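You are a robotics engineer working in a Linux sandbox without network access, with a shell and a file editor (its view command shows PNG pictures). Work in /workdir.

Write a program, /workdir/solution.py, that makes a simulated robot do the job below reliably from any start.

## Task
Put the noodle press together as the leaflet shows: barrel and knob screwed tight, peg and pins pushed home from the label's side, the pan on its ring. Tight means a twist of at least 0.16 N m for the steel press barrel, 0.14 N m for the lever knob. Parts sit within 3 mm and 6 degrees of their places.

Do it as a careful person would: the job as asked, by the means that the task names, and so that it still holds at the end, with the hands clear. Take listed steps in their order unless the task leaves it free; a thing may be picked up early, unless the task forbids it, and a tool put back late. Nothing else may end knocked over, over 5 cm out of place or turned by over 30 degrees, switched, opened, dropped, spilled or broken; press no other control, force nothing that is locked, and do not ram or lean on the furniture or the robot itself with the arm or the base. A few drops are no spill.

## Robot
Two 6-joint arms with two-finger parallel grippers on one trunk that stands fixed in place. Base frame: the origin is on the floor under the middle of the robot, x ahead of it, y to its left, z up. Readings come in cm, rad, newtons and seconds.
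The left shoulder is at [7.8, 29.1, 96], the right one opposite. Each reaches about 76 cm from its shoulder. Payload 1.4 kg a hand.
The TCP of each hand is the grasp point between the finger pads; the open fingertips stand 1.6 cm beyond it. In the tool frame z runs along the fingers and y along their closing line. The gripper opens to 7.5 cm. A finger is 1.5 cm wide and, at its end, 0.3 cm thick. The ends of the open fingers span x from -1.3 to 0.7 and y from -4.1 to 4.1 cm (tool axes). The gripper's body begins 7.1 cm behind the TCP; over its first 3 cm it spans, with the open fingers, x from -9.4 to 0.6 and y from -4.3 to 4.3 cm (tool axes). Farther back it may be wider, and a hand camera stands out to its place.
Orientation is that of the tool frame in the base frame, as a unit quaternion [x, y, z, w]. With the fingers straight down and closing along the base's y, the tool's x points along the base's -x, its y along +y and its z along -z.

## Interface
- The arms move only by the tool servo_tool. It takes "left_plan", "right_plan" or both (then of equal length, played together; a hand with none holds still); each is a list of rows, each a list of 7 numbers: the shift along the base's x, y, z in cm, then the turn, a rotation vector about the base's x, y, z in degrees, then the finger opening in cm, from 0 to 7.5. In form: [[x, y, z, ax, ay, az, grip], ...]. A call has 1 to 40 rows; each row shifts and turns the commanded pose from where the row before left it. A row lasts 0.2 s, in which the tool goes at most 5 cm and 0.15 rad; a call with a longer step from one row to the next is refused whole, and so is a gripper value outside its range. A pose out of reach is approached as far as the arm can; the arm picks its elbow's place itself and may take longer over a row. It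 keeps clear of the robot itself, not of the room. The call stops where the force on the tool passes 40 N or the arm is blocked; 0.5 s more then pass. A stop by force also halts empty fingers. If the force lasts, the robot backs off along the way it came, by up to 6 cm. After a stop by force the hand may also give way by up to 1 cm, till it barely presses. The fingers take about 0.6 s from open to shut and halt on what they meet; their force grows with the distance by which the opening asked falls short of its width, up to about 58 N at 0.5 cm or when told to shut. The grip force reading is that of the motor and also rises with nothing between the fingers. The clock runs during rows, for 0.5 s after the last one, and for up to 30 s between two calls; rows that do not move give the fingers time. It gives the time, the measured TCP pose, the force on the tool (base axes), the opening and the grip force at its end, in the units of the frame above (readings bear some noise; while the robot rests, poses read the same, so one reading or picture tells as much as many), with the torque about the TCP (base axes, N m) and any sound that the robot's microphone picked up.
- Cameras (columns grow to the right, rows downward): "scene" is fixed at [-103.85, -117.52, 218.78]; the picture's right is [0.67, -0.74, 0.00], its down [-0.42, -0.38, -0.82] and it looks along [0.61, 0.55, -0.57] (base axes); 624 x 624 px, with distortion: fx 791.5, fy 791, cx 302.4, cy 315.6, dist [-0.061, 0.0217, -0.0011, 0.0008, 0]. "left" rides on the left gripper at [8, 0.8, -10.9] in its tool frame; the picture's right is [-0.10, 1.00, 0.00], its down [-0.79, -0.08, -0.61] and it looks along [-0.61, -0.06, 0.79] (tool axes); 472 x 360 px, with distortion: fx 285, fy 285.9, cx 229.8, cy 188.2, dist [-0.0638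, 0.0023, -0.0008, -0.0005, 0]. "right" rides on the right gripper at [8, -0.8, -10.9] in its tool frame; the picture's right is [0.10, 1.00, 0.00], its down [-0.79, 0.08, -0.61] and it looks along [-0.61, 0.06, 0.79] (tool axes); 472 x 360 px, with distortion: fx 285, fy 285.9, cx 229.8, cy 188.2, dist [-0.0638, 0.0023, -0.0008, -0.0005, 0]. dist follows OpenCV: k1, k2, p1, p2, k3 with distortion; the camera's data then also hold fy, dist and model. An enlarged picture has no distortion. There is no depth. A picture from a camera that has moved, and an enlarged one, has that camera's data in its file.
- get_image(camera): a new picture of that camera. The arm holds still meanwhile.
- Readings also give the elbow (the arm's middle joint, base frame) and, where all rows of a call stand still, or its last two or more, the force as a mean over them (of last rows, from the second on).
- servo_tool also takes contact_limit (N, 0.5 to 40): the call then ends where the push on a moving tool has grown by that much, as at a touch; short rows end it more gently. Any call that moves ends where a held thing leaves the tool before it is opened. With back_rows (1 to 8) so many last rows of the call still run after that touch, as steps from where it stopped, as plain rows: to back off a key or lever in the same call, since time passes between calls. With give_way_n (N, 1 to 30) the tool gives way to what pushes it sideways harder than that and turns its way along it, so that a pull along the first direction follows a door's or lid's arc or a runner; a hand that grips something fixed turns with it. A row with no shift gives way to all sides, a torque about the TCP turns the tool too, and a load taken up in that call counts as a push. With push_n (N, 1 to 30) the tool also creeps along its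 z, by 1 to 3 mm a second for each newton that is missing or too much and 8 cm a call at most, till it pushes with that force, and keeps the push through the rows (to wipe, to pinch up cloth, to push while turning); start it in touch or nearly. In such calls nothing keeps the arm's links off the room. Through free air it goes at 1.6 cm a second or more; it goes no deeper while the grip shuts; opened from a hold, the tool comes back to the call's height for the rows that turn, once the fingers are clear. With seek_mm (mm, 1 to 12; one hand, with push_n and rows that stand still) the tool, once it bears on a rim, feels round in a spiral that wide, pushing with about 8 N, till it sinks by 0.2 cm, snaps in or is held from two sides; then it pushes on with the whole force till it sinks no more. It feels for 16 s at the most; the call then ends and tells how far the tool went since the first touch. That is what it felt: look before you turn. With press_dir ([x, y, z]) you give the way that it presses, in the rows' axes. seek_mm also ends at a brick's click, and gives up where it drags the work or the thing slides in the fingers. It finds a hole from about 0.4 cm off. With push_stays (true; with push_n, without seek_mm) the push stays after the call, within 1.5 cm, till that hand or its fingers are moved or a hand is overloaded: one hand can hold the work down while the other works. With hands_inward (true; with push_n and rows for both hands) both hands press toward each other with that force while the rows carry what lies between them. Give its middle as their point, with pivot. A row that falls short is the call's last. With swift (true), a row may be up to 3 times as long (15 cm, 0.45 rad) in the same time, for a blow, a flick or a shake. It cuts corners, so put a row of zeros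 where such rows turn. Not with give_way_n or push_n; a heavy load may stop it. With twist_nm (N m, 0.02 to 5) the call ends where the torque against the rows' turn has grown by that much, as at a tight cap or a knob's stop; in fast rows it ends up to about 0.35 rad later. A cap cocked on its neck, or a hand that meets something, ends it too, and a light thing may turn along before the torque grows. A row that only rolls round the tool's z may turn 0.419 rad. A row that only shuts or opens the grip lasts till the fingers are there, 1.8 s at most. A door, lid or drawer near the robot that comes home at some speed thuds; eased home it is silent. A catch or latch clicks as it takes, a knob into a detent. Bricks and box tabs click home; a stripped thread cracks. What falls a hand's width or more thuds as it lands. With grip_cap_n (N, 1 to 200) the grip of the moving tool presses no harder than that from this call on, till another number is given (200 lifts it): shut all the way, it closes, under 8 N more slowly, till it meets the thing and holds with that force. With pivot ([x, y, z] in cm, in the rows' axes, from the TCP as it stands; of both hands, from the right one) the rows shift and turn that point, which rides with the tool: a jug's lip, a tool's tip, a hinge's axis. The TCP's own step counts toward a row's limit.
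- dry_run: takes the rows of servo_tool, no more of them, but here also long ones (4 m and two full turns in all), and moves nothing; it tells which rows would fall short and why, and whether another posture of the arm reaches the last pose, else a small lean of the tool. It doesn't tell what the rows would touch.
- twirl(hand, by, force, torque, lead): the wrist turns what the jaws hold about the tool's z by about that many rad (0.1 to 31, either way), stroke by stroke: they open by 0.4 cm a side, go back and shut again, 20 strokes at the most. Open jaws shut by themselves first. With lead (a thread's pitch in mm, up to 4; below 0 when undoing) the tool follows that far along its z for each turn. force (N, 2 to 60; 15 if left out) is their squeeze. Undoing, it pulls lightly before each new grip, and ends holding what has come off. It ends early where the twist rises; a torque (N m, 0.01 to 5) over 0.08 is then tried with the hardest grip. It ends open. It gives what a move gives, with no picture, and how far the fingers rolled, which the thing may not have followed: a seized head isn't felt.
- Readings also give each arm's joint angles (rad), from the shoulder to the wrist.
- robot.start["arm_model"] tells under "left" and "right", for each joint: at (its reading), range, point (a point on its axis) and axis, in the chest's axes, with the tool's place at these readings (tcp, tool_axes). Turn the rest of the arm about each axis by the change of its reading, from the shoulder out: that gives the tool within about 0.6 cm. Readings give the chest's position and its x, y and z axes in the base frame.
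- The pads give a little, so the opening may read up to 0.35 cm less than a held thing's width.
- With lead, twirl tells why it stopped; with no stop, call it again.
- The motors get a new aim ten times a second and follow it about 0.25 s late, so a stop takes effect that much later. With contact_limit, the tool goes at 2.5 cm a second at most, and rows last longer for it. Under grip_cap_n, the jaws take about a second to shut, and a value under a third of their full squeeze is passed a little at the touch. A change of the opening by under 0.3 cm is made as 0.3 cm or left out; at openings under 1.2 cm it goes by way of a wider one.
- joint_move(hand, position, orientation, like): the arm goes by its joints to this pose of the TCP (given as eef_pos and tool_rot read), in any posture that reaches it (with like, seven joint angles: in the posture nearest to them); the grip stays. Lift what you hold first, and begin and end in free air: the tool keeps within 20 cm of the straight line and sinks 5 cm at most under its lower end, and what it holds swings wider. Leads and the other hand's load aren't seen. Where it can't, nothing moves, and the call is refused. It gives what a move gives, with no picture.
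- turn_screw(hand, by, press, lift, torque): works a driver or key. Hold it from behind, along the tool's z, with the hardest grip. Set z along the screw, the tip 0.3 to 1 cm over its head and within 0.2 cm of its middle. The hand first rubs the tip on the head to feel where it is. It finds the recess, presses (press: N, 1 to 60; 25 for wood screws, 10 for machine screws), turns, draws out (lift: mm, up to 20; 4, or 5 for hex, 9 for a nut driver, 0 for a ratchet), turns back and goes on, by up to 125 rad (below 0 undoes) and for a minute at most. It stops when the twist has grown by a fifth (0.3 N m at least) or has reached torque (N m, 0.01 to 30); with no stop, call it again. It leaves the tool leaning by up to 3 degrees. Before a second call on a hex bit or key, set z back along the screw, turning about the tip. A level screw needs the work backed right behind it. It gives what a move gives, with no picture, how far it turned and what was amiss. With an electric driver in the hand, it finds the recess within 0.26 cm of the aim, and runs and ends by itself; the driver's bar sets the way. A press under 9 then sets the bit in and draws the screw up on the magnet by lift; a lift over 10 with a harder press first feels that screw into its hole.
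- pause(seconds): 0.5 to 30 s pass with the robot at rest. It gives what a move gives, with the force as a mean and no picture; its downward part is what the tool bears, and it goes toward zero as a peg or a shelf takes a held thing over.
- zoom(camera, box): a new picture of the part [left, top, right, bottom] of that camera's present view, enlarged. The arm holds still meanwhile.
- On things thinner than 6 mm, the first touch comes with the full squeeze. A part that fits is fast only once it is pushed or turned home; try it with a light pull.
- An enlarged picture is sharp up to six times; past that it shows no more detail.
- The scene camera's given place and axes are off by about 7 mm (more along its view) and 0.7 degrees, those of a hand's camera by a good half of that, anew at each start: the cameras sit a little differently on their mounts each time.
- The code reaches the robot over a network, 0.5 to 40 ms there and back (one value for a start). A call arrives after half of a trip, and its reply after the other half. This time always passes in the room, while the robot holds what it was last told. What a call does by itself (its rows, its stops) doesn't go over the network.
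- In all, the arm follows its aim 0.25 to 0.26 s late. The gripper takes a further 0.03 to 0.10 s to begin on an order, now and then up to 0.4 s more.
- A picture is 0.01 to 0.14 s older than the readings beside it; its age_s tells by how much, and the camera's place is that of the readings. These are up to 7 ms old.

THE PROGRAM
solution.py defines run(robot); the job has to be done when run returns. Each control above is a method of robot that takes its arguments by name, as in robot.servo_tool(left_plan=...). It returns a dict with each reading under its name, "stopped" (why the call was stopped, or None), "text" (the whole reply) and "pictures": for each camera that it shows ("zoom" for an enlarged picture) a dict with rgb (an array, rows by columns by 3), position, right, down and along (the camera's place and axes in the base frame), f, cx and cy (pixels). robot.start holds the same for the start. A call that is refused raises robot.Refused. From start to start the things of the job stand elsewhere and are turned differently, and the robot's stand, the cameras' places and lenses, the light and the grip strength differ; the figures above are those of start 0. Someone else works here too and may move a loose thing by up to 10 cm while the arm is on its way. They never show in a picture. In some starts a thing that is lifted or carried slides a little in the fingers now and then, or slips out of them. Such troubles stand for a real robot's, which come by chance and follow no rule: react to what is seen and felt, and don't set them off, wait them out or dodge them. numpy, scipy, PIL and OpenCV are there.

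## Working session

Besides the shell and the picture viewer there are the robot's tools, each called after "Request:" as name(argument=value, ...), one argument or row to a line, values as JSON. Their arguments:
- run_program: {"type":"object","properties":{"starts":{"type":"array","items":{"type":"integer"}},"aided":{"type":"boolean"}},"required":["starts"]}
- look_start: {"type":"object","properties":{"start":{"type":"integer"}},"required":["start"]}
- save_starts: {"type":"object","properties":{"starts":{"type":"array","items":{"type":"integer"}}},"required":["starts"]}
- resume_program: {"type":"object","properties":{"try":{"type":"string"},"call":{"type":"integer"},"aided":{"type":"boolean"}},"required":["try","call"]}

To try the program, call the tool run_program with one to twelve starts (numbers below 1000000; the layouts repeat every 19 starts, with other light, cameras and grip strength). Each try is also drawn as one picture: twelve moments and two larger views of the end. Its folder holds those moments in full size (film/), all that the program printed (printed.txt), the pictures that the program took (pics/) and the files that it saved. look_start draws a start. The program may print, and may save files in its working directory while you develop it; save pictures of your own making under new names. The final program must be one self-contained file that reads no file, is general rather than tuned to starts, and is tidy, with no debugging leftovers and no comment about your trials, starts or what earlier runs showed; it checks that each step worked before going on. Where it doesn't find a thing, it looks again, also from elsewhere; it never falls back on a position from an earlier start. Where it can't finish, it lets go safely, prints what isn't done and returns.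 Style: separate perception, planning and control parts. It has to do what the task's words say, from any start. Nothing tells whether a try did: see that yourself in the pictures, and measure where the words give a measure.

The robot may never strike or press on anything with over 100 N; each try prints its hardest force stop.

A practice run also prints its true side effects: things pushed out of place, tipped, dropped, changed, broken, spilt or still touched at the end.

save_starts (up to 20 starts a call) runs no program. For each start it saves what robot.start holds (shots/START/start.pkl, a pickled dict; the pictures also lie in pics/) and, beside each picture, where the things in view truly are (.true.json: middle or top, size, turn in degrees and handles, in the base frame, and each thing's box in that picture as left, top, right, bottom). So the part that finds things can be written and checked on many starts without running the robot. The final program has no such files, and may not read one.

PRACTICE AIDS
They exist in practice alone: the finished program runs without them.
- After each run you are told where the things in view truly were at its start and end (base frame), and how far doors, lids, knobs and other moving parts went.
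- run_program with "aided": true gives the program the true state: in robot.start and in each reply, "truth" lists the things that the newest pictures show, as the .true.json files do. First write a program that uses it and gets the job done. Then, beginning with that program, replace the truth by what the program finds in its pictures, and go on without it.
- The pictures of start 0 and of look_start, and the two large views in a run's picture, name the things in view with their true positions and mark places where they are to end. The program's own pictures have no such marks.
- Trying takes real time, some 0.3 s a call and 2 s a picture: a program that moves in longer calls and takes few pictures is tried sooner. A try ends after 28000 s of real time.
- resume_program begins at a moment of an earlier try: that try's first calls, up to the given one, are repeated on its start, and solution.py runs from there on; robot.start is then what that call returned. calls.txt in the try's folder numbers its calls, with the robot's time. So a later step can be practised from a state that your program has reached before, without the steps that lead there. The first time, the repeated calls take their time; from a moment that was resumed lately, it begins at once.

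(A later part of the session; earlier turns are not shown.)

```bash
cd /workdir && cat src/g_job.py
```

```text
# ======================================================================================
# The job
# ======================================================================================

WEIGHTS = {"die": 2.2, "barrel": 2.2, "pan": 1.5, "upright": 0.6, "lever": 0.6, "plunger": 0.5}
HELD_SPREAD = spread6((0.3, 0.06, 0.35), (0.8, 3.5, 0.8))
PLAY = {"upright": spread6(0.03, (0.6, 0.6, 0.5)), "plunger": spread6(0.04, (0.3, 0.3, 2.5)),
        "lever": spread6((0.15, 0.06, 0.04), (0.5, 0.2, 0.4))}


def say(*words):
    print(*words)


class Job:
    def __init__(self, robot):
        self.rig, self.room = Rig(robot), Room()
        self.arms = self.rig.arms
        self.planner = Planner(self.room, self.arms)

    # ---- moving about

    def go(self, arm, q):
        other = self.rig.other(arm)
        try:
            corners = self.planner.path(arm, q, other.joints())
        except Stuck:
            if np.abs(other.joints() - PARKED).max() < 0.1:
                raise
            self.park(other)
            corners = self.planner.path(arm, q, other.joints())
        self.rig.travel(arm, corners)

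    def park(self, arm):
        if np.abs(arm.joints() - PARKED).max() > 0.1:
            self.rig.travel(arm, self.planner.path(arm, PARKED, self.rig.other(arm).joints()))

    def rise(self, arm):
        """Bring the hand above all that may stand on the bench, by the way that it has most room on."""
        tool, lid = arm.tool(), Space(arm, [(UNSEEN, np.eye(4), 0.0)], None, arm.width)
        if lid.gaps(arm.joints()) > 1.0:
            return
        known = self.planner.space(arm, arm.width, other=self.rig.other(arm).joints(), load=True, unseen=False)
        q = arm.joints() + self.planner.random.normal(size=(3000, 6)) * (0.15, 0.4, 0.4, 0.5, 0.3, 0.3)
        q = q[known.room(q) > 0.1]
        q = q[np.minimum(lid.gaps(q), known.gaps(q)) > 1.5]
        costs = norm((arm.calibration.forward(q) - tool)[:, :2, 3]) + 4 * norm(q - arm.joints())
        for goal in q[np.argsort(costs)[:40]]:
            gaps = known.gaps(straight(arm.joints(), goal))
            if gaps.min() > min(gaps[0] - 0.1, FREE):
                return self.rig.travel(arm, [arm.joints(), goal])
        self.rig.travel(arm, find_path(known, arm.joints(), q[costs.argmin()] if len(q) else PARKED))

    def begin_way(self, arm, way):
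        """Go to the first pose of a way, with the other arm clear of all of it."""
        other, q = self.rig.other(arm), arm.calibration.inverse(way)
        if np.isnan(q).any():
            raise Stuck("out of the %s arm's reach" % arm.hand)
        space = self.planner.space(arm, 7.5, self.room.bodies, other.joints(), load=True)
        if space.gaps(q, bench=False).min() < 2.0:
            self.park(other)
        self.go(arm, q[0])

    # ---- looking

    def survey(self, count, area=REACH_AREA):
        """Pictures of an area of the bench, taken from above all that may stand on it."""
        pictures = []
        for arm in self.arms.values():
            points = area[SIDE[arm.hand] * (area[:, 1] - 14) > -10 - 20 * (len(area) < 500)]
            if len(points) and not arm.held:
                self.park(self.rig.other(arm))
                arm.grip = 0.0
                for q in self.planner.survey(arm, at_height(points[::len(points) // 250 + 1], BENCH), count):
                    self.go(arm, q)
                    pictures.append(self.rig.picture(arm.hand))
        return pictures

    def study_stand(self, pose, count=6):
        """Pictures of the stand from many postures of each arm."""
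        pictures = []
        for arm in list(self.arms.values())[::-1]:
            self.park(self.rig.other(arm))
            shun = []
            for along in np.resize([-5.0, 0.0, 5.0], count):
                self.go(arm, self.planner.view(arm, apply(pose, [(along, 0, 10)]), (22, 45), shun[-2:], lowest=25, roam=True))
                pictures.append(self.rig.picture(arm.hand))
                shun.append(pictures[-1].pose()[:3, 2])
        return pictures

    def take_stock(self):
        """Calibrate the arms on the stand, then find the bench and all things on it."""
        room = self.room
        for _ in range(3):
            overview = self.survey(9)
            guesses = rough_stands(overview)
            if not guesses:
                continue
            closer = self.study_stand(guesses[0])
            stand, agreement = calibrate(closer, rough_stands(closer) + guesses)
            say("calibrated", agreement)
            if agreement.min() > 0.4 and agreement.mean() > 0.58:
                break
        else:
            raise Stuck("the stand can't be made out")
        if any(m.count > 100 and m.quality < 0.3 for m in adjust(closer + overview, [stand])):
            say("survey anew")
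            overview = self.survey(9)
        pictures = closer + overview
        room.stand, room.bodies = stand, [stand]
        room.map_bench(Finder(pictures, [stand]).bench())
        room.seek(pictures, upset=False)
        adjust(pictures, room.bodies)

    def search(self):
        """Look for missing things: first around their last places, then all over the bench."""
        room = self.room
        for count in (3, 4, 9, 9):
            if not room.missing:
                return
            say("search", room.missing, count)
            for arm in self.arms.values():
                self.rise(arm)
            area = REACH_AREA
            if room.last_seen and count < 9:
                area = area[norm(area[:, None] - np.array(room.last_seen)[:, :2]).min(1) < 5 * count]
            pictures = self.survey(count, area)
            room.check(pictures)
            room.seek(pictures, upset=True)
            say("found", [(b.kind, place_of(b.pose()), b.pose()[2, 2].round(2)) for b in room.bodies[-2:]])
        if room.missing:
            raise Stuck("can't find the " + " and the ".join(room.missing))

    def refind(self, body, pictures, spread=0.6, angle=4.0):
        """Fit a thing on the bench anew; tells how far it was off, in cm."""
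        before = body.pose()
        for widen in (1, 3):
            stand_on_bench(body, before, on_top(spread * widen, angle * widen))
            quality, count = fit(pictures, [body], self.room.bodies)[body]
            say("refind", body.kind, round(quality, 2), count, body.error.value[[0, 1, 5]])
            if quality > 0.45 and count > 25:
                break
        else:
            stand_on_bench(body, before, on_top(spread, angle))
            self.room.lose(body)
        self.room.check(pictures)
        if self.room.missing:
            raise Stuck("the %s is not where it was" % self.room.missing[0])
        return norm(apply(body.pose(), body.shape.skin) - apply(before, body.shape.skin)).max()

    def look_at(self, arm, body, spread=0.6, angle=4.0):
        points = apply(body.pose(), body.shape.middle + 0.7 * (body.shape.skin[::5] - body.shape.middle))
        near = 13 + body.shape.radius
        self.go(arm, self.planner.view(arm, points, (near, near + 15), but=[body], other=self.rig.other(arm).joints()))
        return self.refind(body, [self.rig.picture(arm.hand)], spread, angle)

    # ---- taking and putting down

    def grip(self, transfer):
        arm, body = transfer.arm, transfer.body
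        arm.grip = opening(transfer.width)
        self.begin_way(arm, bench_ways(body.pose() @ transfer.grasp)[:3])
        if self.refind(body, [self.rig.picture(arm.hand)]) > 1.5:
            raise Stuck("the %s has moved" % body.kind)
        way = bench_ways(body.pose() @ transfer.grasp)
        self.rig.glide(arm, way[1])
        self.rig.glide(arm, way[2], pace=0.8)
        self.rig.settle(arm, way[2], within=0.16, angle=2.0, along=0.13, tries=3)
        self.rig.set_grip(arm, 0.0)
        say("grip", body.kind, arm.hand, arm.width, pose_error(arm.tool(), way[2]))
        if not transfer.width - 0.55 < arm.width < transfer.width + 0.3:
            self.rig.set_grip(arm, opening(transfer.width))
            self.rig.glide(arm, way[0])
            raise Stuck("missed the " + body.kind)

    def pick(self, transfer):
        arm, body = transfer.arm, transfer.body
        self.grip(transfer)
        off = untwist(inv(arm.tool()) @ body.pose() @ transfer.grasp) * (1, 0, 1, 0, 1, 0)
        body.put(twist(off), HELD_SPREAD, inv(transfer.grasp), arm)
        arm.held, arm.weight, arm.held_width = body, WEIGHTS.get(body.kind, 0.2), transfer.width
        self.rig.glide(arm, moved(arm.tool(), 3.5 * Z), pace=0.9)

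    def let_go(self, arm, room=2.2, back=5.5):
        self.rig.relax(arm)
        arm.held = None
        self.rig.set_grip(arm, min(arm.width + room, 7.5))
        self.rig.glide(arm, backed(arm.tool(), back))

    def put_down(self, arm, spot):
        body = arm.held
        self.begin_way(arm, bench_ways(spot @ inv(body.local()))[::-1])
        body.loosen(HELD_SPREAD)
        say("in hand", fit([self.rig.picture(arm.hand)], [body], self.room.bodies)[body], body.error.value)
        tool, foot = spot @ inv(body.local()), apply(body.local(), np.zeros(3))
        self.rig.glide(arm, moved(tool, 0.6 * Z))
        self.rig.settle(arm, moved(tool, 0.6 * Z), foot, within=0.4, angle=0.8, along=0.2, tries=3)
        self.rig.glide(arm, moved(arm.tool(), (tool[2, 3] - arm.tool()[2, 3] - 0.25) * Z), pace=0.3, free=False)
        stand_on_bench(body, moved(spot, np.r_[(arm.tool() - tool)[:2, 3], 0]), on_top(0.3, 3))
        self.let_go(arm)
        self.refind(body, [self.rig.picture(arm.hand)])

    def next_step(self, body):
        return next(s for s in STEPS if s.kind == body.kind and s.name not in self.room.seated)

    def relay(self, body, keep_out, waiting=()):
        """Put a part elsewhere on the bench; if others hem it in, move one of them instead."""
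        transfer = self.planner.relay(body, self.next_step(body), keep_out, waiting)
        if transfer is None:
            blockers = [b for b in self.planner.blockers(body) if b not in waiting]
            if not blockers:
                raise Stuck("no way to take the " + body.kind)
            return self.relay(blockers[0], keep_out, (*waiting, body))
        say("relay", body.kind, transfer.arm.hand, place_of(transfer.spot), transfer.cost)
        self.pick(transfer)
        self.put_down(transfer.arm, transfer.spot)

    # ---- moving the stand

    def drag(self, transfer, places):
        """Slide the stand by its post, stretch by stretch, with a look after each."""
        arm, stand = transfer.arm, self.room.stand
        self.grip(transfer)
        try:
            for stretch in np.array_split(places[1:], len(places) // 7 + 1) + [places[-1:]]:
                grasp = inv(stand.pose()) @ arm.tool()
                path = self.rig.line(arm, bench_poses(stretch) @ grasp, pace=1.5)
                tools = arm.calibration.forward(np.vstack([arm.joints(), path]))
                self.rig.press({arm: (path, sliding_wrenches(tools @ inv(grasp), tools[:, :3, 3])[1:])})
                say("drag lag", pose_error(arm.tool(), tools[-1]), arm.width)
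                stand_on_bench(stand, on_bench(*place_of(arm.tool() @ inv(grasp))), on_top(1, 4))
                self.refind(stand, [self.rig.picture(arm.hand)], 0.5, 3.0)
                if norm((place_of(stand.pose()) - stretch[-1])[:2]) + 15 * abs(wrap(yaw_of(stand.pose()) - stretch[-1][2])) > 4:
                    break
        finally:
            self.let_go(arm)
        self.refind(stand, [self.rig.picture(arm.hand)])

    def place_stand(self):
        for _ in range(16):
            off = place_of(self.room.stand.pose()) - WORK_POSE
            if norm(off[:2]) < 2.0 and abs(wrap(off[2])) < 6 * DEG:
                return
            places, blocking = self.planner.stand_route()
            say("route", places[0], len(places), [b.kind for b in blocking])
            if blocking:
                self.relay(blocking[0], places)
            else:
                self.drag(*self.planner.strokes(places, first_only=True)[0])

    # ---- putting a part into the press

    def fetch(self, step):
        for _ in range(5):
            bodies = [b for b in self.room.loose() if b.kind == step.kind]
            transfers = [t for t in (self.planner.direct(b, step) for b in bodies) if t]
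            if transfers:
                transfer = min(transfers, key=lambda t: t.cost)
                say("fetch", step.name, transfer.arm.hand, transfer.cost, transfer.grasp[:3, 2])
                self.pick(transfer)
                return transfer.arm
            self.relay(bodies[0], place_of(self.room.stand.pose())[None])
        raise Stuck("no grasp of the %s reaches the press" % step.kind)

    def watch(self, arm, step, way):
        """Bring the other hand's camera to where it sees the part meet the press."""
        other, stand = self.rig.other(arm), self.room.stand
        tip = apply(stand.pose() @ step.way[1], step.tip)
        points = tip - np.outer([0.0, 0.7, 1.7], stand.pose()[:3, :3] @ step.inward)
        other.grip = 0.0
        shun = [unit(tip - (way[1] @ arm.camera)[:3, 3]), 0.6 * stand.pose()[:3, :3] @ step.inward]
        self.go(other, self.planner.view(other, points, (16, 40), shun, other=arm.calibration.inverse(way)))

    def measure(self, arm, step, body, spread):
        """Fit the press, the parts that guide a step, and its own part, all as one arm sees them."""
        other, stand = self.rig.other(arm), self.room.stand
        pictures = [self.rig.picture(arm.hand), self.rig.picture(other.hand)]
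        other.stance.slack.spread = spread6(0.3, 0.4)
        stand_on_bench(stand, on_bench(*place_of(stand.pose())), spread6((0.4, 0.4, 0.2), (0.3, 0.3, 1.5)))
        body.loosen(spread)
        guides = [self.room.seated[name] for name in step.guides]
        found = fit(pictures, [stand, *guides, body], self.room.bodies, [other.stance.slack])
        say("measure", [(round(q, 2), n) for q, n in found.values()], "stand", stand.error.value, "part", body.error.value,
            "slack", other.stance.slack.value, "guides", self.guidance(step))
        if found[stand][0] < 0.45:
            self.room.lose(stand)
            raise Stuck("the stand is not where it was")
        return found[body][0]

    def guidance(self, step):
        """How far the parts that guide a step stand off their places, where its part meets them."""
        tip = apply(step.way[1], step.tip)
        guides = [self.room.seated[name] for name in step.guides]
        offset = sum((apply(b.pivot @ twist(b.error.value) @ inv(b.pivot), tip) - tip for b in guides), np.zeros(3))
        return offset / max(len(guides), 1)

    def line_up(self, arm, step):
        """Bring the held part to hover before its place; gives the turn of it that was chosen."""
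        stand, body = self.room.stand, arm.held
        costs = self.planner.seat_costs(arm, step, body, inv(body.local())[None], np.array([arm.held_width]), stand.pose())[0]
        like = SYMMETRY[step.kind][costs.argmin()]
        say("line up", step.name, costs.min())
        self.begin_way(arm, self.way(step, body, like))
        self.watch(arm, step, self.way(step, body, like))
        self.measure(arm, step, body, HELD_SPREAD)
        self.aim(arm, step, like)
        return like

    def aim(self, arm, step, like):
        stand, body = self.room.stand, arm.held
        for _ in range(3):
            inward, tip = stand.pose()[:3, :3] @ step.inward, apply(body.local() @ inv(like), step.tip)
            target = self.way(step, body, like)[1]
            if norm(pose_error(arm.tool(), target)[:3]) > 0.5:
                self.rig.glide(arm, target, pace=0.6)
            self.rig.settle(arm, target, tip, within=0.07, angle=0.8, axis=inward, along=0.2)
            self.measure(arm, step, body, 0.5 * HELD_SPREAD)
            miss = pose_error(arm.tool(), self.way(step, body, like)[1], tip)
            say("miss", in_stand(self, miss[:3]), in_stand(self, miss[3:]) / DEG)
            if norm(np.cross(miss[:3], inward)) < 0.12 and norm(miss[3:]) < 1.5 * DEG:
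                break

    def way(self, step, body, like):
        """The tool's poses on a held part's way into the press."""
        return self.room.stand.pose() @ moved(step.way, self.guidance(step)) @ like @ inv(body.local())

    def seat(self, arm, step, like):
        body = arm.held
        body.put(step.seat, PLAY.get(step.kind, spread6(0.04, 0.3)), like, self.room.stand)
        self.room.seated[step.name] = body

    def push_in(self, arm, step, like, most):
        """Advance the part with as much force as it takes; gives how far it stays short of its seat."""
        inward, tip = self.room.stand.pose()[:3, :3] @ step.inward, apply(arm.held.local() @ inv(like), step.tip)
        goal, force = self.way(step, arm.held, like)[-1], 0.0
        miss = pose_error(arm.tool(), goal, tip)[:3]
        for _ in range(20):
            before = miss @ inward
            entered = before < step.depth - 0.4
            aim = max(before - 1.2 if entered else step.depth - 0.8, -0.25)
            target = moved(goal, -aim * inward) if entered else moved(arm.tool(), miss - aim * inward)
            self.rig.press({arm: (self.rig.line(arm, [target], 0.4), arm.wrench(force * inward, tip))})
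            miss = pose_error(arm.tool(), goal, tip)[:3]
            short = miss @ inward
            say("push", round(force, 1), "at", in_stand(self, -miss), in_stand(self, pose_error(goal, arm.tool())[3:]) / DEG, "F", in_stand(self, arm.force))
            astray = short > step.depth - 0.4 and norm(np.cross(miss, inward)) > 0.25
            if before - short < 0.1 and (astray or force >= (most if short > 0.2 else min(most, 4))):
                break
            force = np.clip(force + 5 * (short - aim - 0.15) + 4 * (short < 0.2), 0, most)
        return short

    def drive_home(self, arm, step, like):
        """Push a peg or pin home hard, while the other hand backs the press from its far side."""
        other, stand, body = self.rig.other(arm), self.room.stand, arm.held
        inward, tip = stand.pose()[:3, :3] @ step.inward, apply(body.local() @ inv(like), step.tip)
        goal = self.way(step, body, like)[-1]
        tool, touch = self.planner.backing(other, step, arm.calibration.inverse(np.array([arm.tool(), goal])))
        other.grip = STRADDLE
        self.go(other, other.calibration.inverse(moved(tool, 4.0 * inward)))
        self.rig.glide(other, moved(tool, 0.5 * inward), pace=0.8)
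        self.rig.settle(other, moved(tool, 0.4 * inward), touch, within=0.2, angle=2.0, axis=inward, along=0.25, tries=3)
        snap(self, "backing")
        for force in (0, 5, 10, 15, 20, 25):
            self.rig.press({a: (self.rig.line(a, [pose], 0.3)[-1:].repeat(2, 0), a.wrench(sign * force * inward, point))
                            for a, pose, point, sign in ((arm, goal, tip, 1), (other, tool, touch, -1))})
            say("drive", force, "at", in_stand(self, pose_error(goal, arm.tool(), tip)[:3]), in_stand(self, pose_error(goal, arm.tool())[3:]) / DEG,
                "F", in_stand(self, arm.force), "back", in_stand(self, pose_error(tool, other.tool(), touch)[:3]), "F", in_stand(self, other.force))
        snap(self, "driven")
        self.rig.relax(arm, other)
        self.rig.glide(other, moved(other.tool(), 4.0 * inward))

    def screw(self, arm, step, like):
        body = arm.held
        goal = self.way(step, body, like)[-1]
        seat, grasp = goal @ body.local(), inv(body.local())
        self.park(self.rig.other(arm))
        back, on = self.planner.roll_range(arm, goal, arm.held_width + 1.2, [body])
        say("range", back, on)

        def arc(a, b, height, pace=0.11):
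            return arm.calibration.inverse(np.array([moved(seat @ turn(Z, -t) @ grasp, height * Z)
                                                     for t in np.linspace(a, b, int(abs(b - a) / pace) + 2)]))

        def rolled():
            return wrap(yaw_of(goal) - yaw_of(arm.tool()) - (back + on) / 2) + (back + on) / 2

        def log(n):
            e = pose_error(goal, arm.tool())
            say(n, 'at', e[:3], 'roll %.3f' % rolled(), 'F', arm.force, 'T', arm.torque, 'lag', (arm.aim - arm.read - arm.pressing - arm.bias) * 100, 'w', arm.width)

        self.rig.glide(arm, moved(goal, (step.depth - 0.3) * Z), pace=0.3, free=False)
        arm.weight = 0.0
        log("down")
        down = np.r_[-3 * Z, 0, 0, 0]
        for k in range(14):
            height = (arm.tool() - goal)[2, 3]
            try:
                self.rig.press({arm: (arc(rolled(), on, height), down)}, twist_nm=0.25)
                log("stroke %d" % k)
            except Stuck as stop:
                log("stop %d" % k)
                if "left the tool" in str(stop):
                    raise
                if k > 0:
                    a = rolled()
                    for i in range(10):
                        self.rig.press({arm: (arc(a + 0.04 * i, a + 0.04 * i + 0.04, height)[1:], down)})
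                        log("more %.2f" % (a + 0.04 * i + 0.04))
                    return
            self.rig.relax(arm)
            self.rig.set_grip(arm, arm.held_width + 1.2)
            self.rig.follow({arm: arc(rolled(), back, 0.3)})
            self.rig.set_grip(arm, 0.0)
            log("shut")

    def install(self, step):
        arm = next((a for a in self.arms.values() if a.held), None) or self.fetch(step)
        body, like = arm.held, self.line_up(arm, step)
        if step.kind in SCREWED:
            self.screw(arm, step, like)
        else:
            inward = self.room.stand.pose()[:3, :3] @ step.inward
            for _ in range(4):
                short = self.push_in(arm, step, like, 12.0 if step.inward[2] else 0.0)
                say("inserted", step.name, "short by", short)
                if short < step.depth - 0.4:
                    break
                self.rig.glide(arm, moved(arm.tool(), -0.4 * inward), pace=0.3, free=False)
                self.aim(arm, step, like)
            if step.kind in ("pin", "peg"):
                self.measure(arm, step, body, 0.5 * HELD_SPREAD)
                say("pin at", in_stand(self, pose_error(self.way(step, body, like)[-1], arm.tool())[:3]))
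                checkpoint(self, step.name + " loose")
                self.drive_home(arm, step, like)
            elif short > 0.4:
                raise RuntimeError("short")
        self.seat(arm, step, like)
        self.let_go(arm, 0.9, 4.0)
        if step.kind in SCREWED + ("pin", "peg"):
            self.watch(arm, step, np.array([arm.tool()] * 2))
        self.measure(arm, step, body, spread6(0.3, 3))
        body.put(step.seat, PLAY.get(step.kind, spread6(0.04, 0.3)), like, self.room.stand)

    # ---- the whole job

    def recover(self):
        """Press on nothing any more, and notice what has left the fingers."""
        self.rig.relax(*self.arms.values())
        for arm in self.arms.values():
            if arm.held and arm.width < arm.held_width - 0.6:
                self.room.lose(arm.held)
                arm.held = None

    def persist(self, action, *arguments, tries=6):
        for attempt in range(tries):
            try:
                self.search()
                return action(*arguments)
            except (Stuck, self.rig.robot.Refused) as trouble:
                say("TROUBLE", trouble)
                if attempt == tries - 1:
                    raise
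                self.recover()
```

Request:
resume_program(
  try="017_start7",
  call=169,
)

```text
start 7: the program ran to its end; ended at 737 s after 209 calls; force stops 0; side effects: none; picture: runs/021_start7/film.png
truly, at the start (base frame, cm): noodle press stand middle [54.3, 26.0, 83.9], turned -91.0 degrees; brass noodle die middle [48.4, 45.5, 75.2], turned -9.0 degrees; forked plunger middle [38.1, 58.0, 79.0], turned 164.0 degrees; press upright middle [67.1, -22.0, 82.5], turned 57.0 degrees; press upright middle [29.6, -11.0, 82.5], turned 147.0 degrees; head block middle [73.2, -7.9, 74.9], turned -122.0 degrees; press lever middle [34.8, 23.2, 75.3], turned -128.0 degrees; long wooden peg middle [34.6, 6.2, 75.6], turned -76.0 degrees; red-headed steel pin middle [40.8, -24.2, 74.6], turned -149.0 degrees; red-headed steel pin middle [25.4, 5.2, 74.6], turned 16.0 degrees; small noodle pan middle [71.0, 60.3, 76.0], turned 163.0 degrees; steel press barrel middle [39.7, 42.1, 76.5], turned 150.0 degrees; lever knob middle [40.4, -16.3, 75.7], turned -119.0 degrees
truly, at the end (base frame, cm): noodle press stand middle [41.9, 23.2, 83.9], turned -175.0 degrees; brass noodle die middle [37.9, 22.8, 85.9], turned 5.0 degrees; forked plunger middle [37.9, 22.8, 90.1], turned -175.0 degrees; press upright middle [51.2, 25.8, 91.0], turned 5.0 degrees; press upright middle [51.5, 22.2, 91.0], turned -175.0 degrees; head block middle [73.2, -7.9, 74.9], turned -122.0 degrees; press lever middle [37.3, 80.2, 75.3], turned -112.0 degrees; long wooden peg middle [30.8, 4.9, 75.8], turned -66.0 degrees; red-headed steel pin middle [40.8, -24.2, 74.6], turned -149.0 degrees; red-headed steel pin middle [24.7, 5.1, 74.7], turned 20.0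 degrees; small noodle pan middle [71.0, 60.3, 76.0], turned 163.0 degrees; steel press barrel middle [37.9, 22.8, 89.0], turned -162.0 degrees; lever knob middle [40.4, -16.3, 75.7], turned -119.0 degrees; pin rest middle [34.0, 0.9, 75.0], turned -65.0 degrees; slotted block middle [52.0, -2.0, 75.3], turned -90.0 degrees
 -0.01]
[335] grip upright left 1.53 [-0.13  0.01 -0.18 -0.    0.01 -0.  ]
[336] line up second upright 0.96
[340] measure [(0.69, 263), (0.79, 214)] stand [ 0.02 -0.03 -0.03  0.    0.   -0.  ] part [ 0.    0.05 -0.08  0.01 -0.02  0.  ] slack [-0.09  0.08  0.12  0.    0.   -0.  ] guides [0. 0. 0.]
[349] measure [(0.71, 213), (0.79, 215)] stand [ 0.06 -0.01 -0.04 -0.    0.    0.  ] part [ 0.05  0.   -0.07  0.    0.01 -0.  ] slack [-0.07 -0.    0.15  0.    0.   -0.  ] guides [0. 0. 0.]
[349] miss [-0.27  0.01 -0.03] [-0.19  0.14 -0.31]
[359] measure [(0.7, 217), (0.78, 214)] stand [ 0.02 -0.02 -0.06 -0.    0.    0.  ] part [-0.    0.01 -0.02 -0.   -0.    0.  ] slack [-0.05 -0.02  0.15  0.    0.   -0.  ] guides [0. 0. 0.]
[359] miss [-0.06  0.03 -0.16] [-0.32 -0.97 -0.3 ]
[360] push 0.0 at [-0.28  0.06  3.08] [0.39 1.81 0.3 ] F [-6.24  0.83  4.61]
[361] push 3.6 at [-0.2  -0.05  3.03] [0.51 2.76 0.35] F [-4.6  -0.01  7.11]
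[362] push 7.0 at [-0.13 -0.1   2.94] [0.36 3.39 0.16] F [-3.78  0.12  9.21]
[363] push 10.0 at [ 0.24 -0.07  2.29] [0.14 3.3  0.02] F [-2.52 -0.39  8.41]
[364] push 9.7 at [ 0.59 -0.05  0.16] [-0.   -1.56 -0.03] F [ 5.89 -0.39  2.19]
[365] push 8.3 at [0.43 0.01 0.18] [ 0.28 -0.46  0.01] F [-3.54  0.6   9.71]
[365] inserted second upright short by 0.18
[370] measure [(0.68, 227), (0.78, 214)] stand [-0.16  0.11 -0.03  0.    0.   -0.  ] part [-0.15  0.01  0.09  0.    0.01  0.01] slack [-0.22  0.15  0.18  0.    0.   -0.  ] guides [0. 0. 0.]
[370] CHECKPOINT second upright real 570 s
[370] relay peg left [39.94 52.06  0.79] 4.57
[373] refind peg 0.37 51 [0.71 0.24 0.04]
[373] refind peg 0.56 34 [-1.3  -0.94  0.03]
[373] TROUBLE the peg has moved
[374] TROUBLE no way to take the peg
[375] TROUBLE no way to take the peg
[376] TROUBLE no way to take the peg
[377] TROUBLE no way to take the peg
[378] TROUBLE no way to take the peg
Traceback (most recent call last):
  File "solution.py", line 2325, in install
    arm = next((a for a in self.arms.values() if a.held), None) or self.fetch(step)
                                                                   ~~~~~~~~~~^^^^^^
  File "solution.py", line 2170, in fetch
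    self.relay(bodies[0], place_of(self.room.stand.pose())[None])
    ~~~~~~~~~~^^^^^^^^^^^^^^^^^^^^^^^^^^^^^^^^^^^^^^^^^^^^^^^^^^^
  File "solution.py", line 2120, in relay
    raise Stuck("no way to take the " + body.kind)
<run_path>.Stuck: no way to take the peg
END 378 ['die', 'barrel', 'plunger', 'first upright', 'second upright']
```

```bash
cd /workdir && cut -c1-220 runs/021_start7/printed.txt | head -130; ls runs/021_start7 | head -80
```

```text
[169] resumed /workdir/runs/017_start7/ck_die.pkl
[169] fetch barrel left 1.54 [ 0.  0. -1.]
[171] refind barrel 0.68 222 [ 0.23  0.08 -0.  ]
[177] grip barrel left 4.54 [ 0.06 -0.01  0.02  0.    0.    0.  ]
[178] line up barrel 1.05
[182] measure [(0.7, 598), (0.7, 348)] stand [-0.04 -0.01  0.13 -0.    0.   -0.  ] part [-0.07  0.07 -0.03 -0.01 -0.   -0.  ] slack [-0.12 -0.13  0.03 -0.    0.   -0.  ] guides [0. 0. 0.]
[189] measure [(0.7, 590), (0.71, 394)] stand [-0.02 -0.05  0.15 -0.    0.   -0.  ] part [-0.01 -0.01  0.06 -0.    0.   -0.  ] slack [-0.14 -0.16 -0.   -0.   -0.   -0.  ] guides [0. 0. 0.]
[189] miss [0.01 0.05 0.08] [ 0.13 -0.17 -0.14]
[190] range -0.1 3.9
[191] down at [-0.13 -0.08  0.79] roll -0.002 F [1.  1.9 3.3] T [0.07 0.   0.08] lag [ 0.17  1.26  1.93 -3.24 -1.8  -1.19] w 4.54
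[192] stroke 0 at [0.1  0.18 0.55] roll 3.883 F [ 4.8 -0.9  1.6] T [-0.13 -0.14  0.09] lag [-1.12 -3.74  2.33 -0.98  0.74 -3.09] w 4.54
[196] shut at [0.04 0.03 0.38] roll -0.098 F [4.47 0.38 0.97] T [-0.04  0.13 -0.03] lag [ 0.48 -2.04  1.54 -1.19  0.86  0.58] w 4.46
[197] stroke 1 at [0.07 0.25 0.24] roll 3.889 F [ 3.4 -1.1  2.1] T [-0.19 -0.02  0.09] lag [-0.9  -2.27  0.9   0.16  0.81 -2.43] w 4.46
[201] shut at [ 0.05 -0.05  0.29] roll -0.100 F [4.82 0.35 0.78] T [-0.12 -0.03 -0.05] lag [ 0.35 -2.12  1.44 -1.17  1.    0.38] w 4.51
[202] stroke 2 at [0.11 0.31 0.15] roll 3.890 F [ 3.6 -3.1  3.4] T [0.07 0.04 0.05] lag [-0.62 -2.33  1.01  0.19  0.84 -2.14] w 4.51
[206] shut at [-0.03  0.1   0.4 ] roll -0.111 F [5.8  0.47 1.08] T [-0.05  0.13 -0.06] lag [ 0.62 -1.24  0.58 -0.24  1.1   0.11] w 4.53
[207] stroke 3 at [0.   0.24 0.27] roll 3.886 F [ 4.9 -2.2  2.9] T [-0.09  0.09  0.06] lag [-1.01 -2.04  0.67  0.2   0.81 -2.94] w 4.53
[211] shut at [ 0.04 -0.    0.31] roll -0.104 F [4.69 0.03 0.59] T [-0.03  0.    0.  ] lag [ 0.54 -2.25  1.7  -1.36  1.22  0.59] w 4.42
[212] stroke 4 at [0.05 1.42 0.13] roll 3.749 F [ 5.5 -2.   2. ] T [-0.03  0.06  1.18] lag [  0.58  -2.75   1.07   0.76  -0.8  -14.51] w 4.49
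[216] shut at [-0.4 -0.   0.2] roll -0.099 F [4.23 0.26 0.63] T [-0.07  0.06 -0.05] lag [ 0.45 -1.99  1.08 -2.29  1.47  0.84] w 4.42
[217] !! [] stopped in row 5 (left hand): the torque grew by the amount asked; the commanded pose is now the measured one
[217] stop 5 at [-0.33  0.    0.17] roll -0.017 F [ 2.9 -0.2  2.1] T [ 0.01 -0.15 -0.06] lag [-0.06 -0.65  0.53  0.09  0.2  -1.17] w 4.42
[218] more 0.02 at [-0.44 -0.    0.18] roll -0.017 F [ 4.6 -0.4  4. ] T [0.   0.24 0.11] lag [ 0.38 -1.21  0.1  -2.15  1.23 -5.42] w 4.42
[219] more 0.06 at [-0.41  0.03  0.17] roll -0.005 F [-6.7 -0.9  5.4] T [0.16 0.04 0.53] lag [-0.71  3.72 -3.59 -1.96  1.38 -8.14] w 4.42
[220] more 0.10 at [-0.38  0.04  0.16] roll -0.003 F [-7.7 -3.7  5. ] T [ 0.36 -0.21  0.88] lag [ -0.68   3.61  -3.52  -2.58   1.44 -11.89] w 4.42
[221] more 0.14 at [-0.37  0.08  0.16] roll 0.003 F [-8.3 -3.5  5.6] T [ 0.31 -0.36  1.19] lag [ -0.46   3.83  -3.8   -2.84   1.47 -15.09] w 4.42
[222] more 0.18 at [-0.31  0.2   0.13] roll 0.029 F [-9.2 -1.9  5.4] T [ 0.18 -0.42  1.27] lag [ -0.17   3.71  -3.8   -2.88   1.39 -16.07] w 4.42
[223] more 0.22 at [-0.25  0.3   0.15] roll 0.061 F [-9.2  0.9  5.2] T [ 0.13 -0.43  1.37] lag [  1.22   3.52  -3.39  -3.28   0.82 -16.86] w 4.44
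[224] more 0.26 at [-0.27  0.2   0.17] roll 0.085 F [-6.7 -1.   5.6] T [ 0.27 -0.19  1.43] lag [  1.27   3.74  -3.71  -3.24  -1.21 -18.34] w 4.46
[225] more 0.30 at [-0.29  0.17  0.15] roll 0.127 F [-7.2  0.3  4.1] T [ 0.23 -0.3   1.45] lag [  1.22   3.93  -4.02  -2.88  -1.23 -18.2 ] w 4.5
[226] more 0.34 at [-0.25  0.19  0.15] roll 0.189 F [-8.6  0.   4.7] T [ 0.19 -0.26  1.17] lag [  1.34   3.28  -3.21  -3.21  -1.3  -15.93] w 4.53
[227] more 0.38 at [-0.32  0.14  0.13] roll 0.239 F [-7.6 -0.2  4.2] T [ 0.19 -0.04  1.02] lag [  1.44   3.67  -3.9   -2.44  -0.94 -14.82] w 4.54
[233] measure [(0.61, 589), (0.69, 418)] stand [-0.17  0.01  0.1  -0.    0.   -0.23] part [-0.02  0.07  0.13  0.01 -0.01  0.1 ] slack [-0.13  0.07 -0.12  0.    0.   -0.  ] guides [0. 0. 0.]
[233] CHECKPOINT barrel real 253 s
[233] fetch plunger left 1.23 [ 0.5   0.   -0.87]
[235] refind plunger 0.67 210 [ 0.12  0.18 -0.01]
[239] grip plunger left 3.46 [ 0.09 -0.05  0.08  0.   -0.    0.  ]
[240] line up plunger 0.69
[244] measure [(0.69, 284), (0.69, 430)] stand [-0.   -0.04  0.02 -0.   -0.   -0.01] part [-0.18  0.06  0.15  0.01  0.   -0.  ] slack [-0.    0.03  0.02  0.   -0.   -0.  ] guides [0. 0. 0.]
[255] measure [(0.67, 286), (0.68, 457)] stand [ 0.01 -0.03  0.02 -0.    0.    0.  ] part [ 0.12 -0.02 -0.16  0.    0.01  0.  ] slack [ 0.18 -0.05 -0.06  0.   -0.   -0.  ] guides [0. 0. 0.]
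[255] miss [-0.2   0.1  -0.12] [0.13 0.01 0.27]
[259] measure [(0.67, 292), (0.71, 449)] stand [ 0.01 -0.    0.01 -0.   -0.   -0.  ] part [-0.12 -0.01  0.1   0.   -0.01  0.  ] slack [ 0.01  0.02 -0.09  0.   -0.   -0.01] guides [0. 0. 0.]
[259] miss [0.34 0.01 0.02] [ 0.33 -0.09  0.34]
[262] measure [(0.67, 297), (0.69, 452)] stand [ 0.05 -0.02 -0.   -0.   -0.    0.  ] part [-0.01  0.    0.03 -0.    0.    0.  ] slack [-0.04  0.02 -0.13  0.   -0.   -0.01] guides [0. 0. 0.]
[262] miss [-0.    0.07  0.11] [ 0.3   0.49 -0.1 ]
[263] push 0.0 at [-0.23 -0.01  6.12] [-0.2   0.21  0.47] F [-3.89  0.53  5.09]
[264] push 1.8 at [-0.24 -0.02  5.93] [-0.28  0.91  0.59] F [-3.28  0.58  5.79]
[265] push 2.8 at [-0.24 -0.04  5.04] [0.24 0.39 0.12] F [0.7  1.55 7.5 ]
[266] push 3.6 at [-0.22 -0.03  4.03] [-0.03  0.34  0.43] F [-1.3  -0.89  6.4 ]
[267] push 3.7 at [-0.21  0.01  3.  ] [0.01 0.42 0.23] F [-1.66 -0.36  5.79]
[268] push 3.8 at [-0.22  0.    1.83] [-0.16  0.1  -0.23] F [-0.6   0.25  5.  ]
[269] push 3.3 at [-0.24  0.05  0.93] [-0.01  0.39 -0.18] F [-1.05 -0.31  5.7 ]
[270] push 4.0 at [-0.27  0.04  0.03] [-0.01  0.4  -0.14] F [-1.67 -0.46  8.39]
[271] push 8.6 at [-0.25  0.01 -0.03] [-0.05  0.42 -0.12] F [-0.21 -0.68 14.6 ]
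[271] inserted plunger short by -0.03
[276] measure [(0.69, 373), (0.65, 329)] stand [-0.05  0.05 -0.05  0.    0.   -0.  ] part [-0.12  0.13  0.02  0.01  0.    0.01] slack [-0.02 -0.03 -0.05 -0.   -0.   -0.  ] guides [0. 0. 0.]
[276] CHECKPOINT plunger real 360 s
[276] fetch first upright left 1.28 [-0.5   0.   -0.87]
[279] refind upright 0.8 222 [ 0.17  0.01 -0.  ]
[285] grip upright left 1.56 [-0.07 -0.08 -0.01 -0.   -0.   -0.01]
[286] line up first upright 0.69
[290] measure [(0.69, 455), (0.76, 500)] stand [ 0.01  0.    0.04  0.   -0.    0.  ] part [ 0.04  0.07 -0.13  0.01 -0.    0.01] slack [-0.18  0.05  0.04  0.    0.   -0.  ] guides [0. 0. 0.]
[296] measure [(0.66, 447), (0.72, 485)] stand [ 0.03 -0.02  0.08  0.   -0.    0.  ] part [ 0.01 -0.01 -0.05  0.    0.   -0.  ] slack [-0.13  0.01 -0.02  0.01 -0.   -0.01] guides [0. 0. 0.]
[296] miss [-0.12 -0.03  0.09] [-0.56  0.3  -0.07]
[297] push 0.0 at [-0.01  0.01  2.88] [0.81 0.29 0.17] F [-4.44  2.17  1.49]
[298] push 2.7 at [-0.01  0.04  2.08] [ 0.8   0.2  -0.23] F [-5.16  3.24  2.59]
[299] push 1.3 at [-0.01  0.07  1.  ] [-0.08  0.12 -0.31] F [-2.02  0.06  5.19]
[300] push 1.2 at [-0.06  0.01  0.21] [-0.16  0.11 -0.3 ] F [-1.47  0.71  6.1 ]
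[301] push 2.5 at [-0.03  0.01  0.07] [-0.16  0.1  -0.3 ] F [-1.63  1.23  7.7 ]
[302] push 7.3 at [-0.01 -0.06 -0.04] [-0.29  0.   -0.24] F [-0.48  0.72 10.6 ]
[303] push 11.6 at [ 0.07  0.02 -0.03] [ 0.15  0.22 -0.27] F [-5.15  1.41 12.48]
[303] inserted first upright short by -0.03
[308] measure [(0.7, 426), (0.65, 476)] stand [-0.   -0.    0.03  0.   -0.    0.  ] part [-0.04 -0.03  0.08  0.    0.    0.  ] slack [-0.1   0.01  0.06  0.   -0.   -0.01] guides [0. 0. 0.]
[308] CHECKPOINT first upright real 450 s
[308] relay upright right [57.   9.5  0. ] 4.0
[310] refind upright 0.75 211 [ 0.08 -0.04  0.  ]
[315] grip upright right 1.57 [ 0.03 -0.05  0.03 -0.    0.   -0.02]
[319] in hand (0.7364639069906969, 233) [ 0.09  0.09 -0.08 -0.01 -0.02 -0.01]
[326] refind upright 0.73 193 [0.63 0.72 0.02]
[326] fetch second upright left 1.87 [ 0.64  0.   -0.77]
[329] refind upright 0.74 185 [ 0.13 -0.04 -0.01]
[335] grip upright left 1.53 [-0.13  0.01 -0.18 -0.    0.01 -0.  ]
[336] line up second upright 0.96
[340] measure [(0.69, 263), (0.79, 214)] stand [ 0.02 -0.03 -0.03  0.    0.   -0.  ] part [ 0.    0.05 -0.08  0.01 -0.02  0.  ] slack [-0.09  0.08  0.12  0.    0.   -0.  ] guides [0. 0. 0.]
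[349] measure [(0.71, 213), (0.79, 215)] stand [ 0.06 -0.01 -0.04 -0.    0.    0.  ] part [ 0.05  0.   -0.07  0.    0.01 -0.  ] slack [-0.07 -0.    0.15  0.    0.   -0.  ] guides [0. 0. 0.]
[349] miss [-0.27  0.01 -0.03] [-0.19  0.14 -0.31]
[359] measure [(0.7, 217), (0.78, 214)] stand [ 0.02 -0.02 -0.06 -0.    0.    0.  ] part [-0.    0.01 -0.02 -0.   -0.    0.  ] slack [-0.05 -0.02  0.15  0.    0.   -0.  ] guides [0. 0. 0.]
[359] miss [-0.06  0.03 -0.16] [-0.32 -0.97 -0.3 ]
[360] push 0.0 at [-0.28  0.06  3.08] [0.39 1.81 0.3 ] F [-6.24  0.83  4.61]
[361] push 3.6 at [-0.2  -0.05  3.03] [0.51 2.76 0.35] F [-4.6  -0.01  7.11]
[362] push 7.0 at [-0.13 -0.1   2.94] [0.36 3.39 0.16] F [-3.78  0.12  9.21]
[363] push 10.0 at [ 0.24 -0.07  2.29] [0.14 3.3  0.02] F [-2.52 -0.39  8.41]
[364] push 9.7 at [ 0.59 -0.05  0.16] [-0.   -1.56 -0.03] F [ 5.89 -0.39  2.19]
[365] push 8.3 at [0.43 0.01 0.18] [ 0.28 -0.46  0.01] F [-3.54  0.6   9.71]
[365] inserted second upright short by 0.18
[370] measure [(0.68, 227), (0.78, 214)] stand [-0.16  0.11 -0.03  0.    0.   -0.  ] part [-0.15  0.01  0.09  0.    0.01  0.01] slack [-0.22  0.15  0.18  0.    0.   -0.  ] guides [0. 0. 0.]
[370] CHECKPOINT second upright real 570 s
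[370] relay peg left [39.94 52.06  0.79] 4.57
[373] refind peg 0.37 51 [0.71 0.24 0.04]
[373] refind peg 0.56 34 [-1.3  -0.94  0.03]
[373] TROUBLE the peg has moved
[374] TROUBLE no way to take the peg
[375] TROUBLE no way to take the peg
[376] TROUBLE no way to take the peg
[377] TROUBLE no way to take the peg
[378] TROUBLE no way to take the peg
Traceback (most recent call last):
  File "solution.py", line 2325, in install
    arm = next((a for a in self.arms.values() if a.held), None) or self.fetch(step)
                                                                   ~~~~~~~~~~^^^^^^
  File "solution.py", line 2170, in fetch
    self.relay(bodies[0], place_of(self.room.stand.pose())[None])
    ~~~~~~~~~~^^^^^^^^^^^^^^^^^^^^^^^^^^^^^^^^^^^^^^^^^^^^^^^^^^^
  File "solution.py", line 2120, in relay
    raise Stuck("no way to take the " + body.kind)
<run_path>.Stuck: no way to take the peg
END 378 ['die', 'barrel', 'plunger', 'first upright', 'second upright']
calls.txt
ck_barrel.pkl
ck_first_upright.pkl
ck_plunger.pkl
ck_second_upright.pkl
film
film.png
fit_0171_barrel.jpg
fit_0182_barrel.jpg
fit_0189_barrel.jpg
fit_0233_barrel.jpg
fit_0235_plunger.jpg
fit_0244_plunger.jpg
fit_0255_plunger.jpg
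fit_0259_plunger.jpg
fit_0262_plunger.jpg
fit_0276_plunger.jpg
fit_0279_upright.jpg
fit_0290_upright.jpg
fit_0296_upright.jpg
fit_0308_upright.jpg
fit_0310_upright.jpg
fit_0319_upright.jpg
fit_0326_leaflet.jpg
fit_0326_upright.jpg
fit_0329_upright.jpg
fit_0340_upright.jpg
fit_0349_upright.jpg
fit_0359_upright.jpg
fit_0370_upright.jpg
fit_0373_peg.jpg
moves.pkl
pics
printed.txt
solution.py
```

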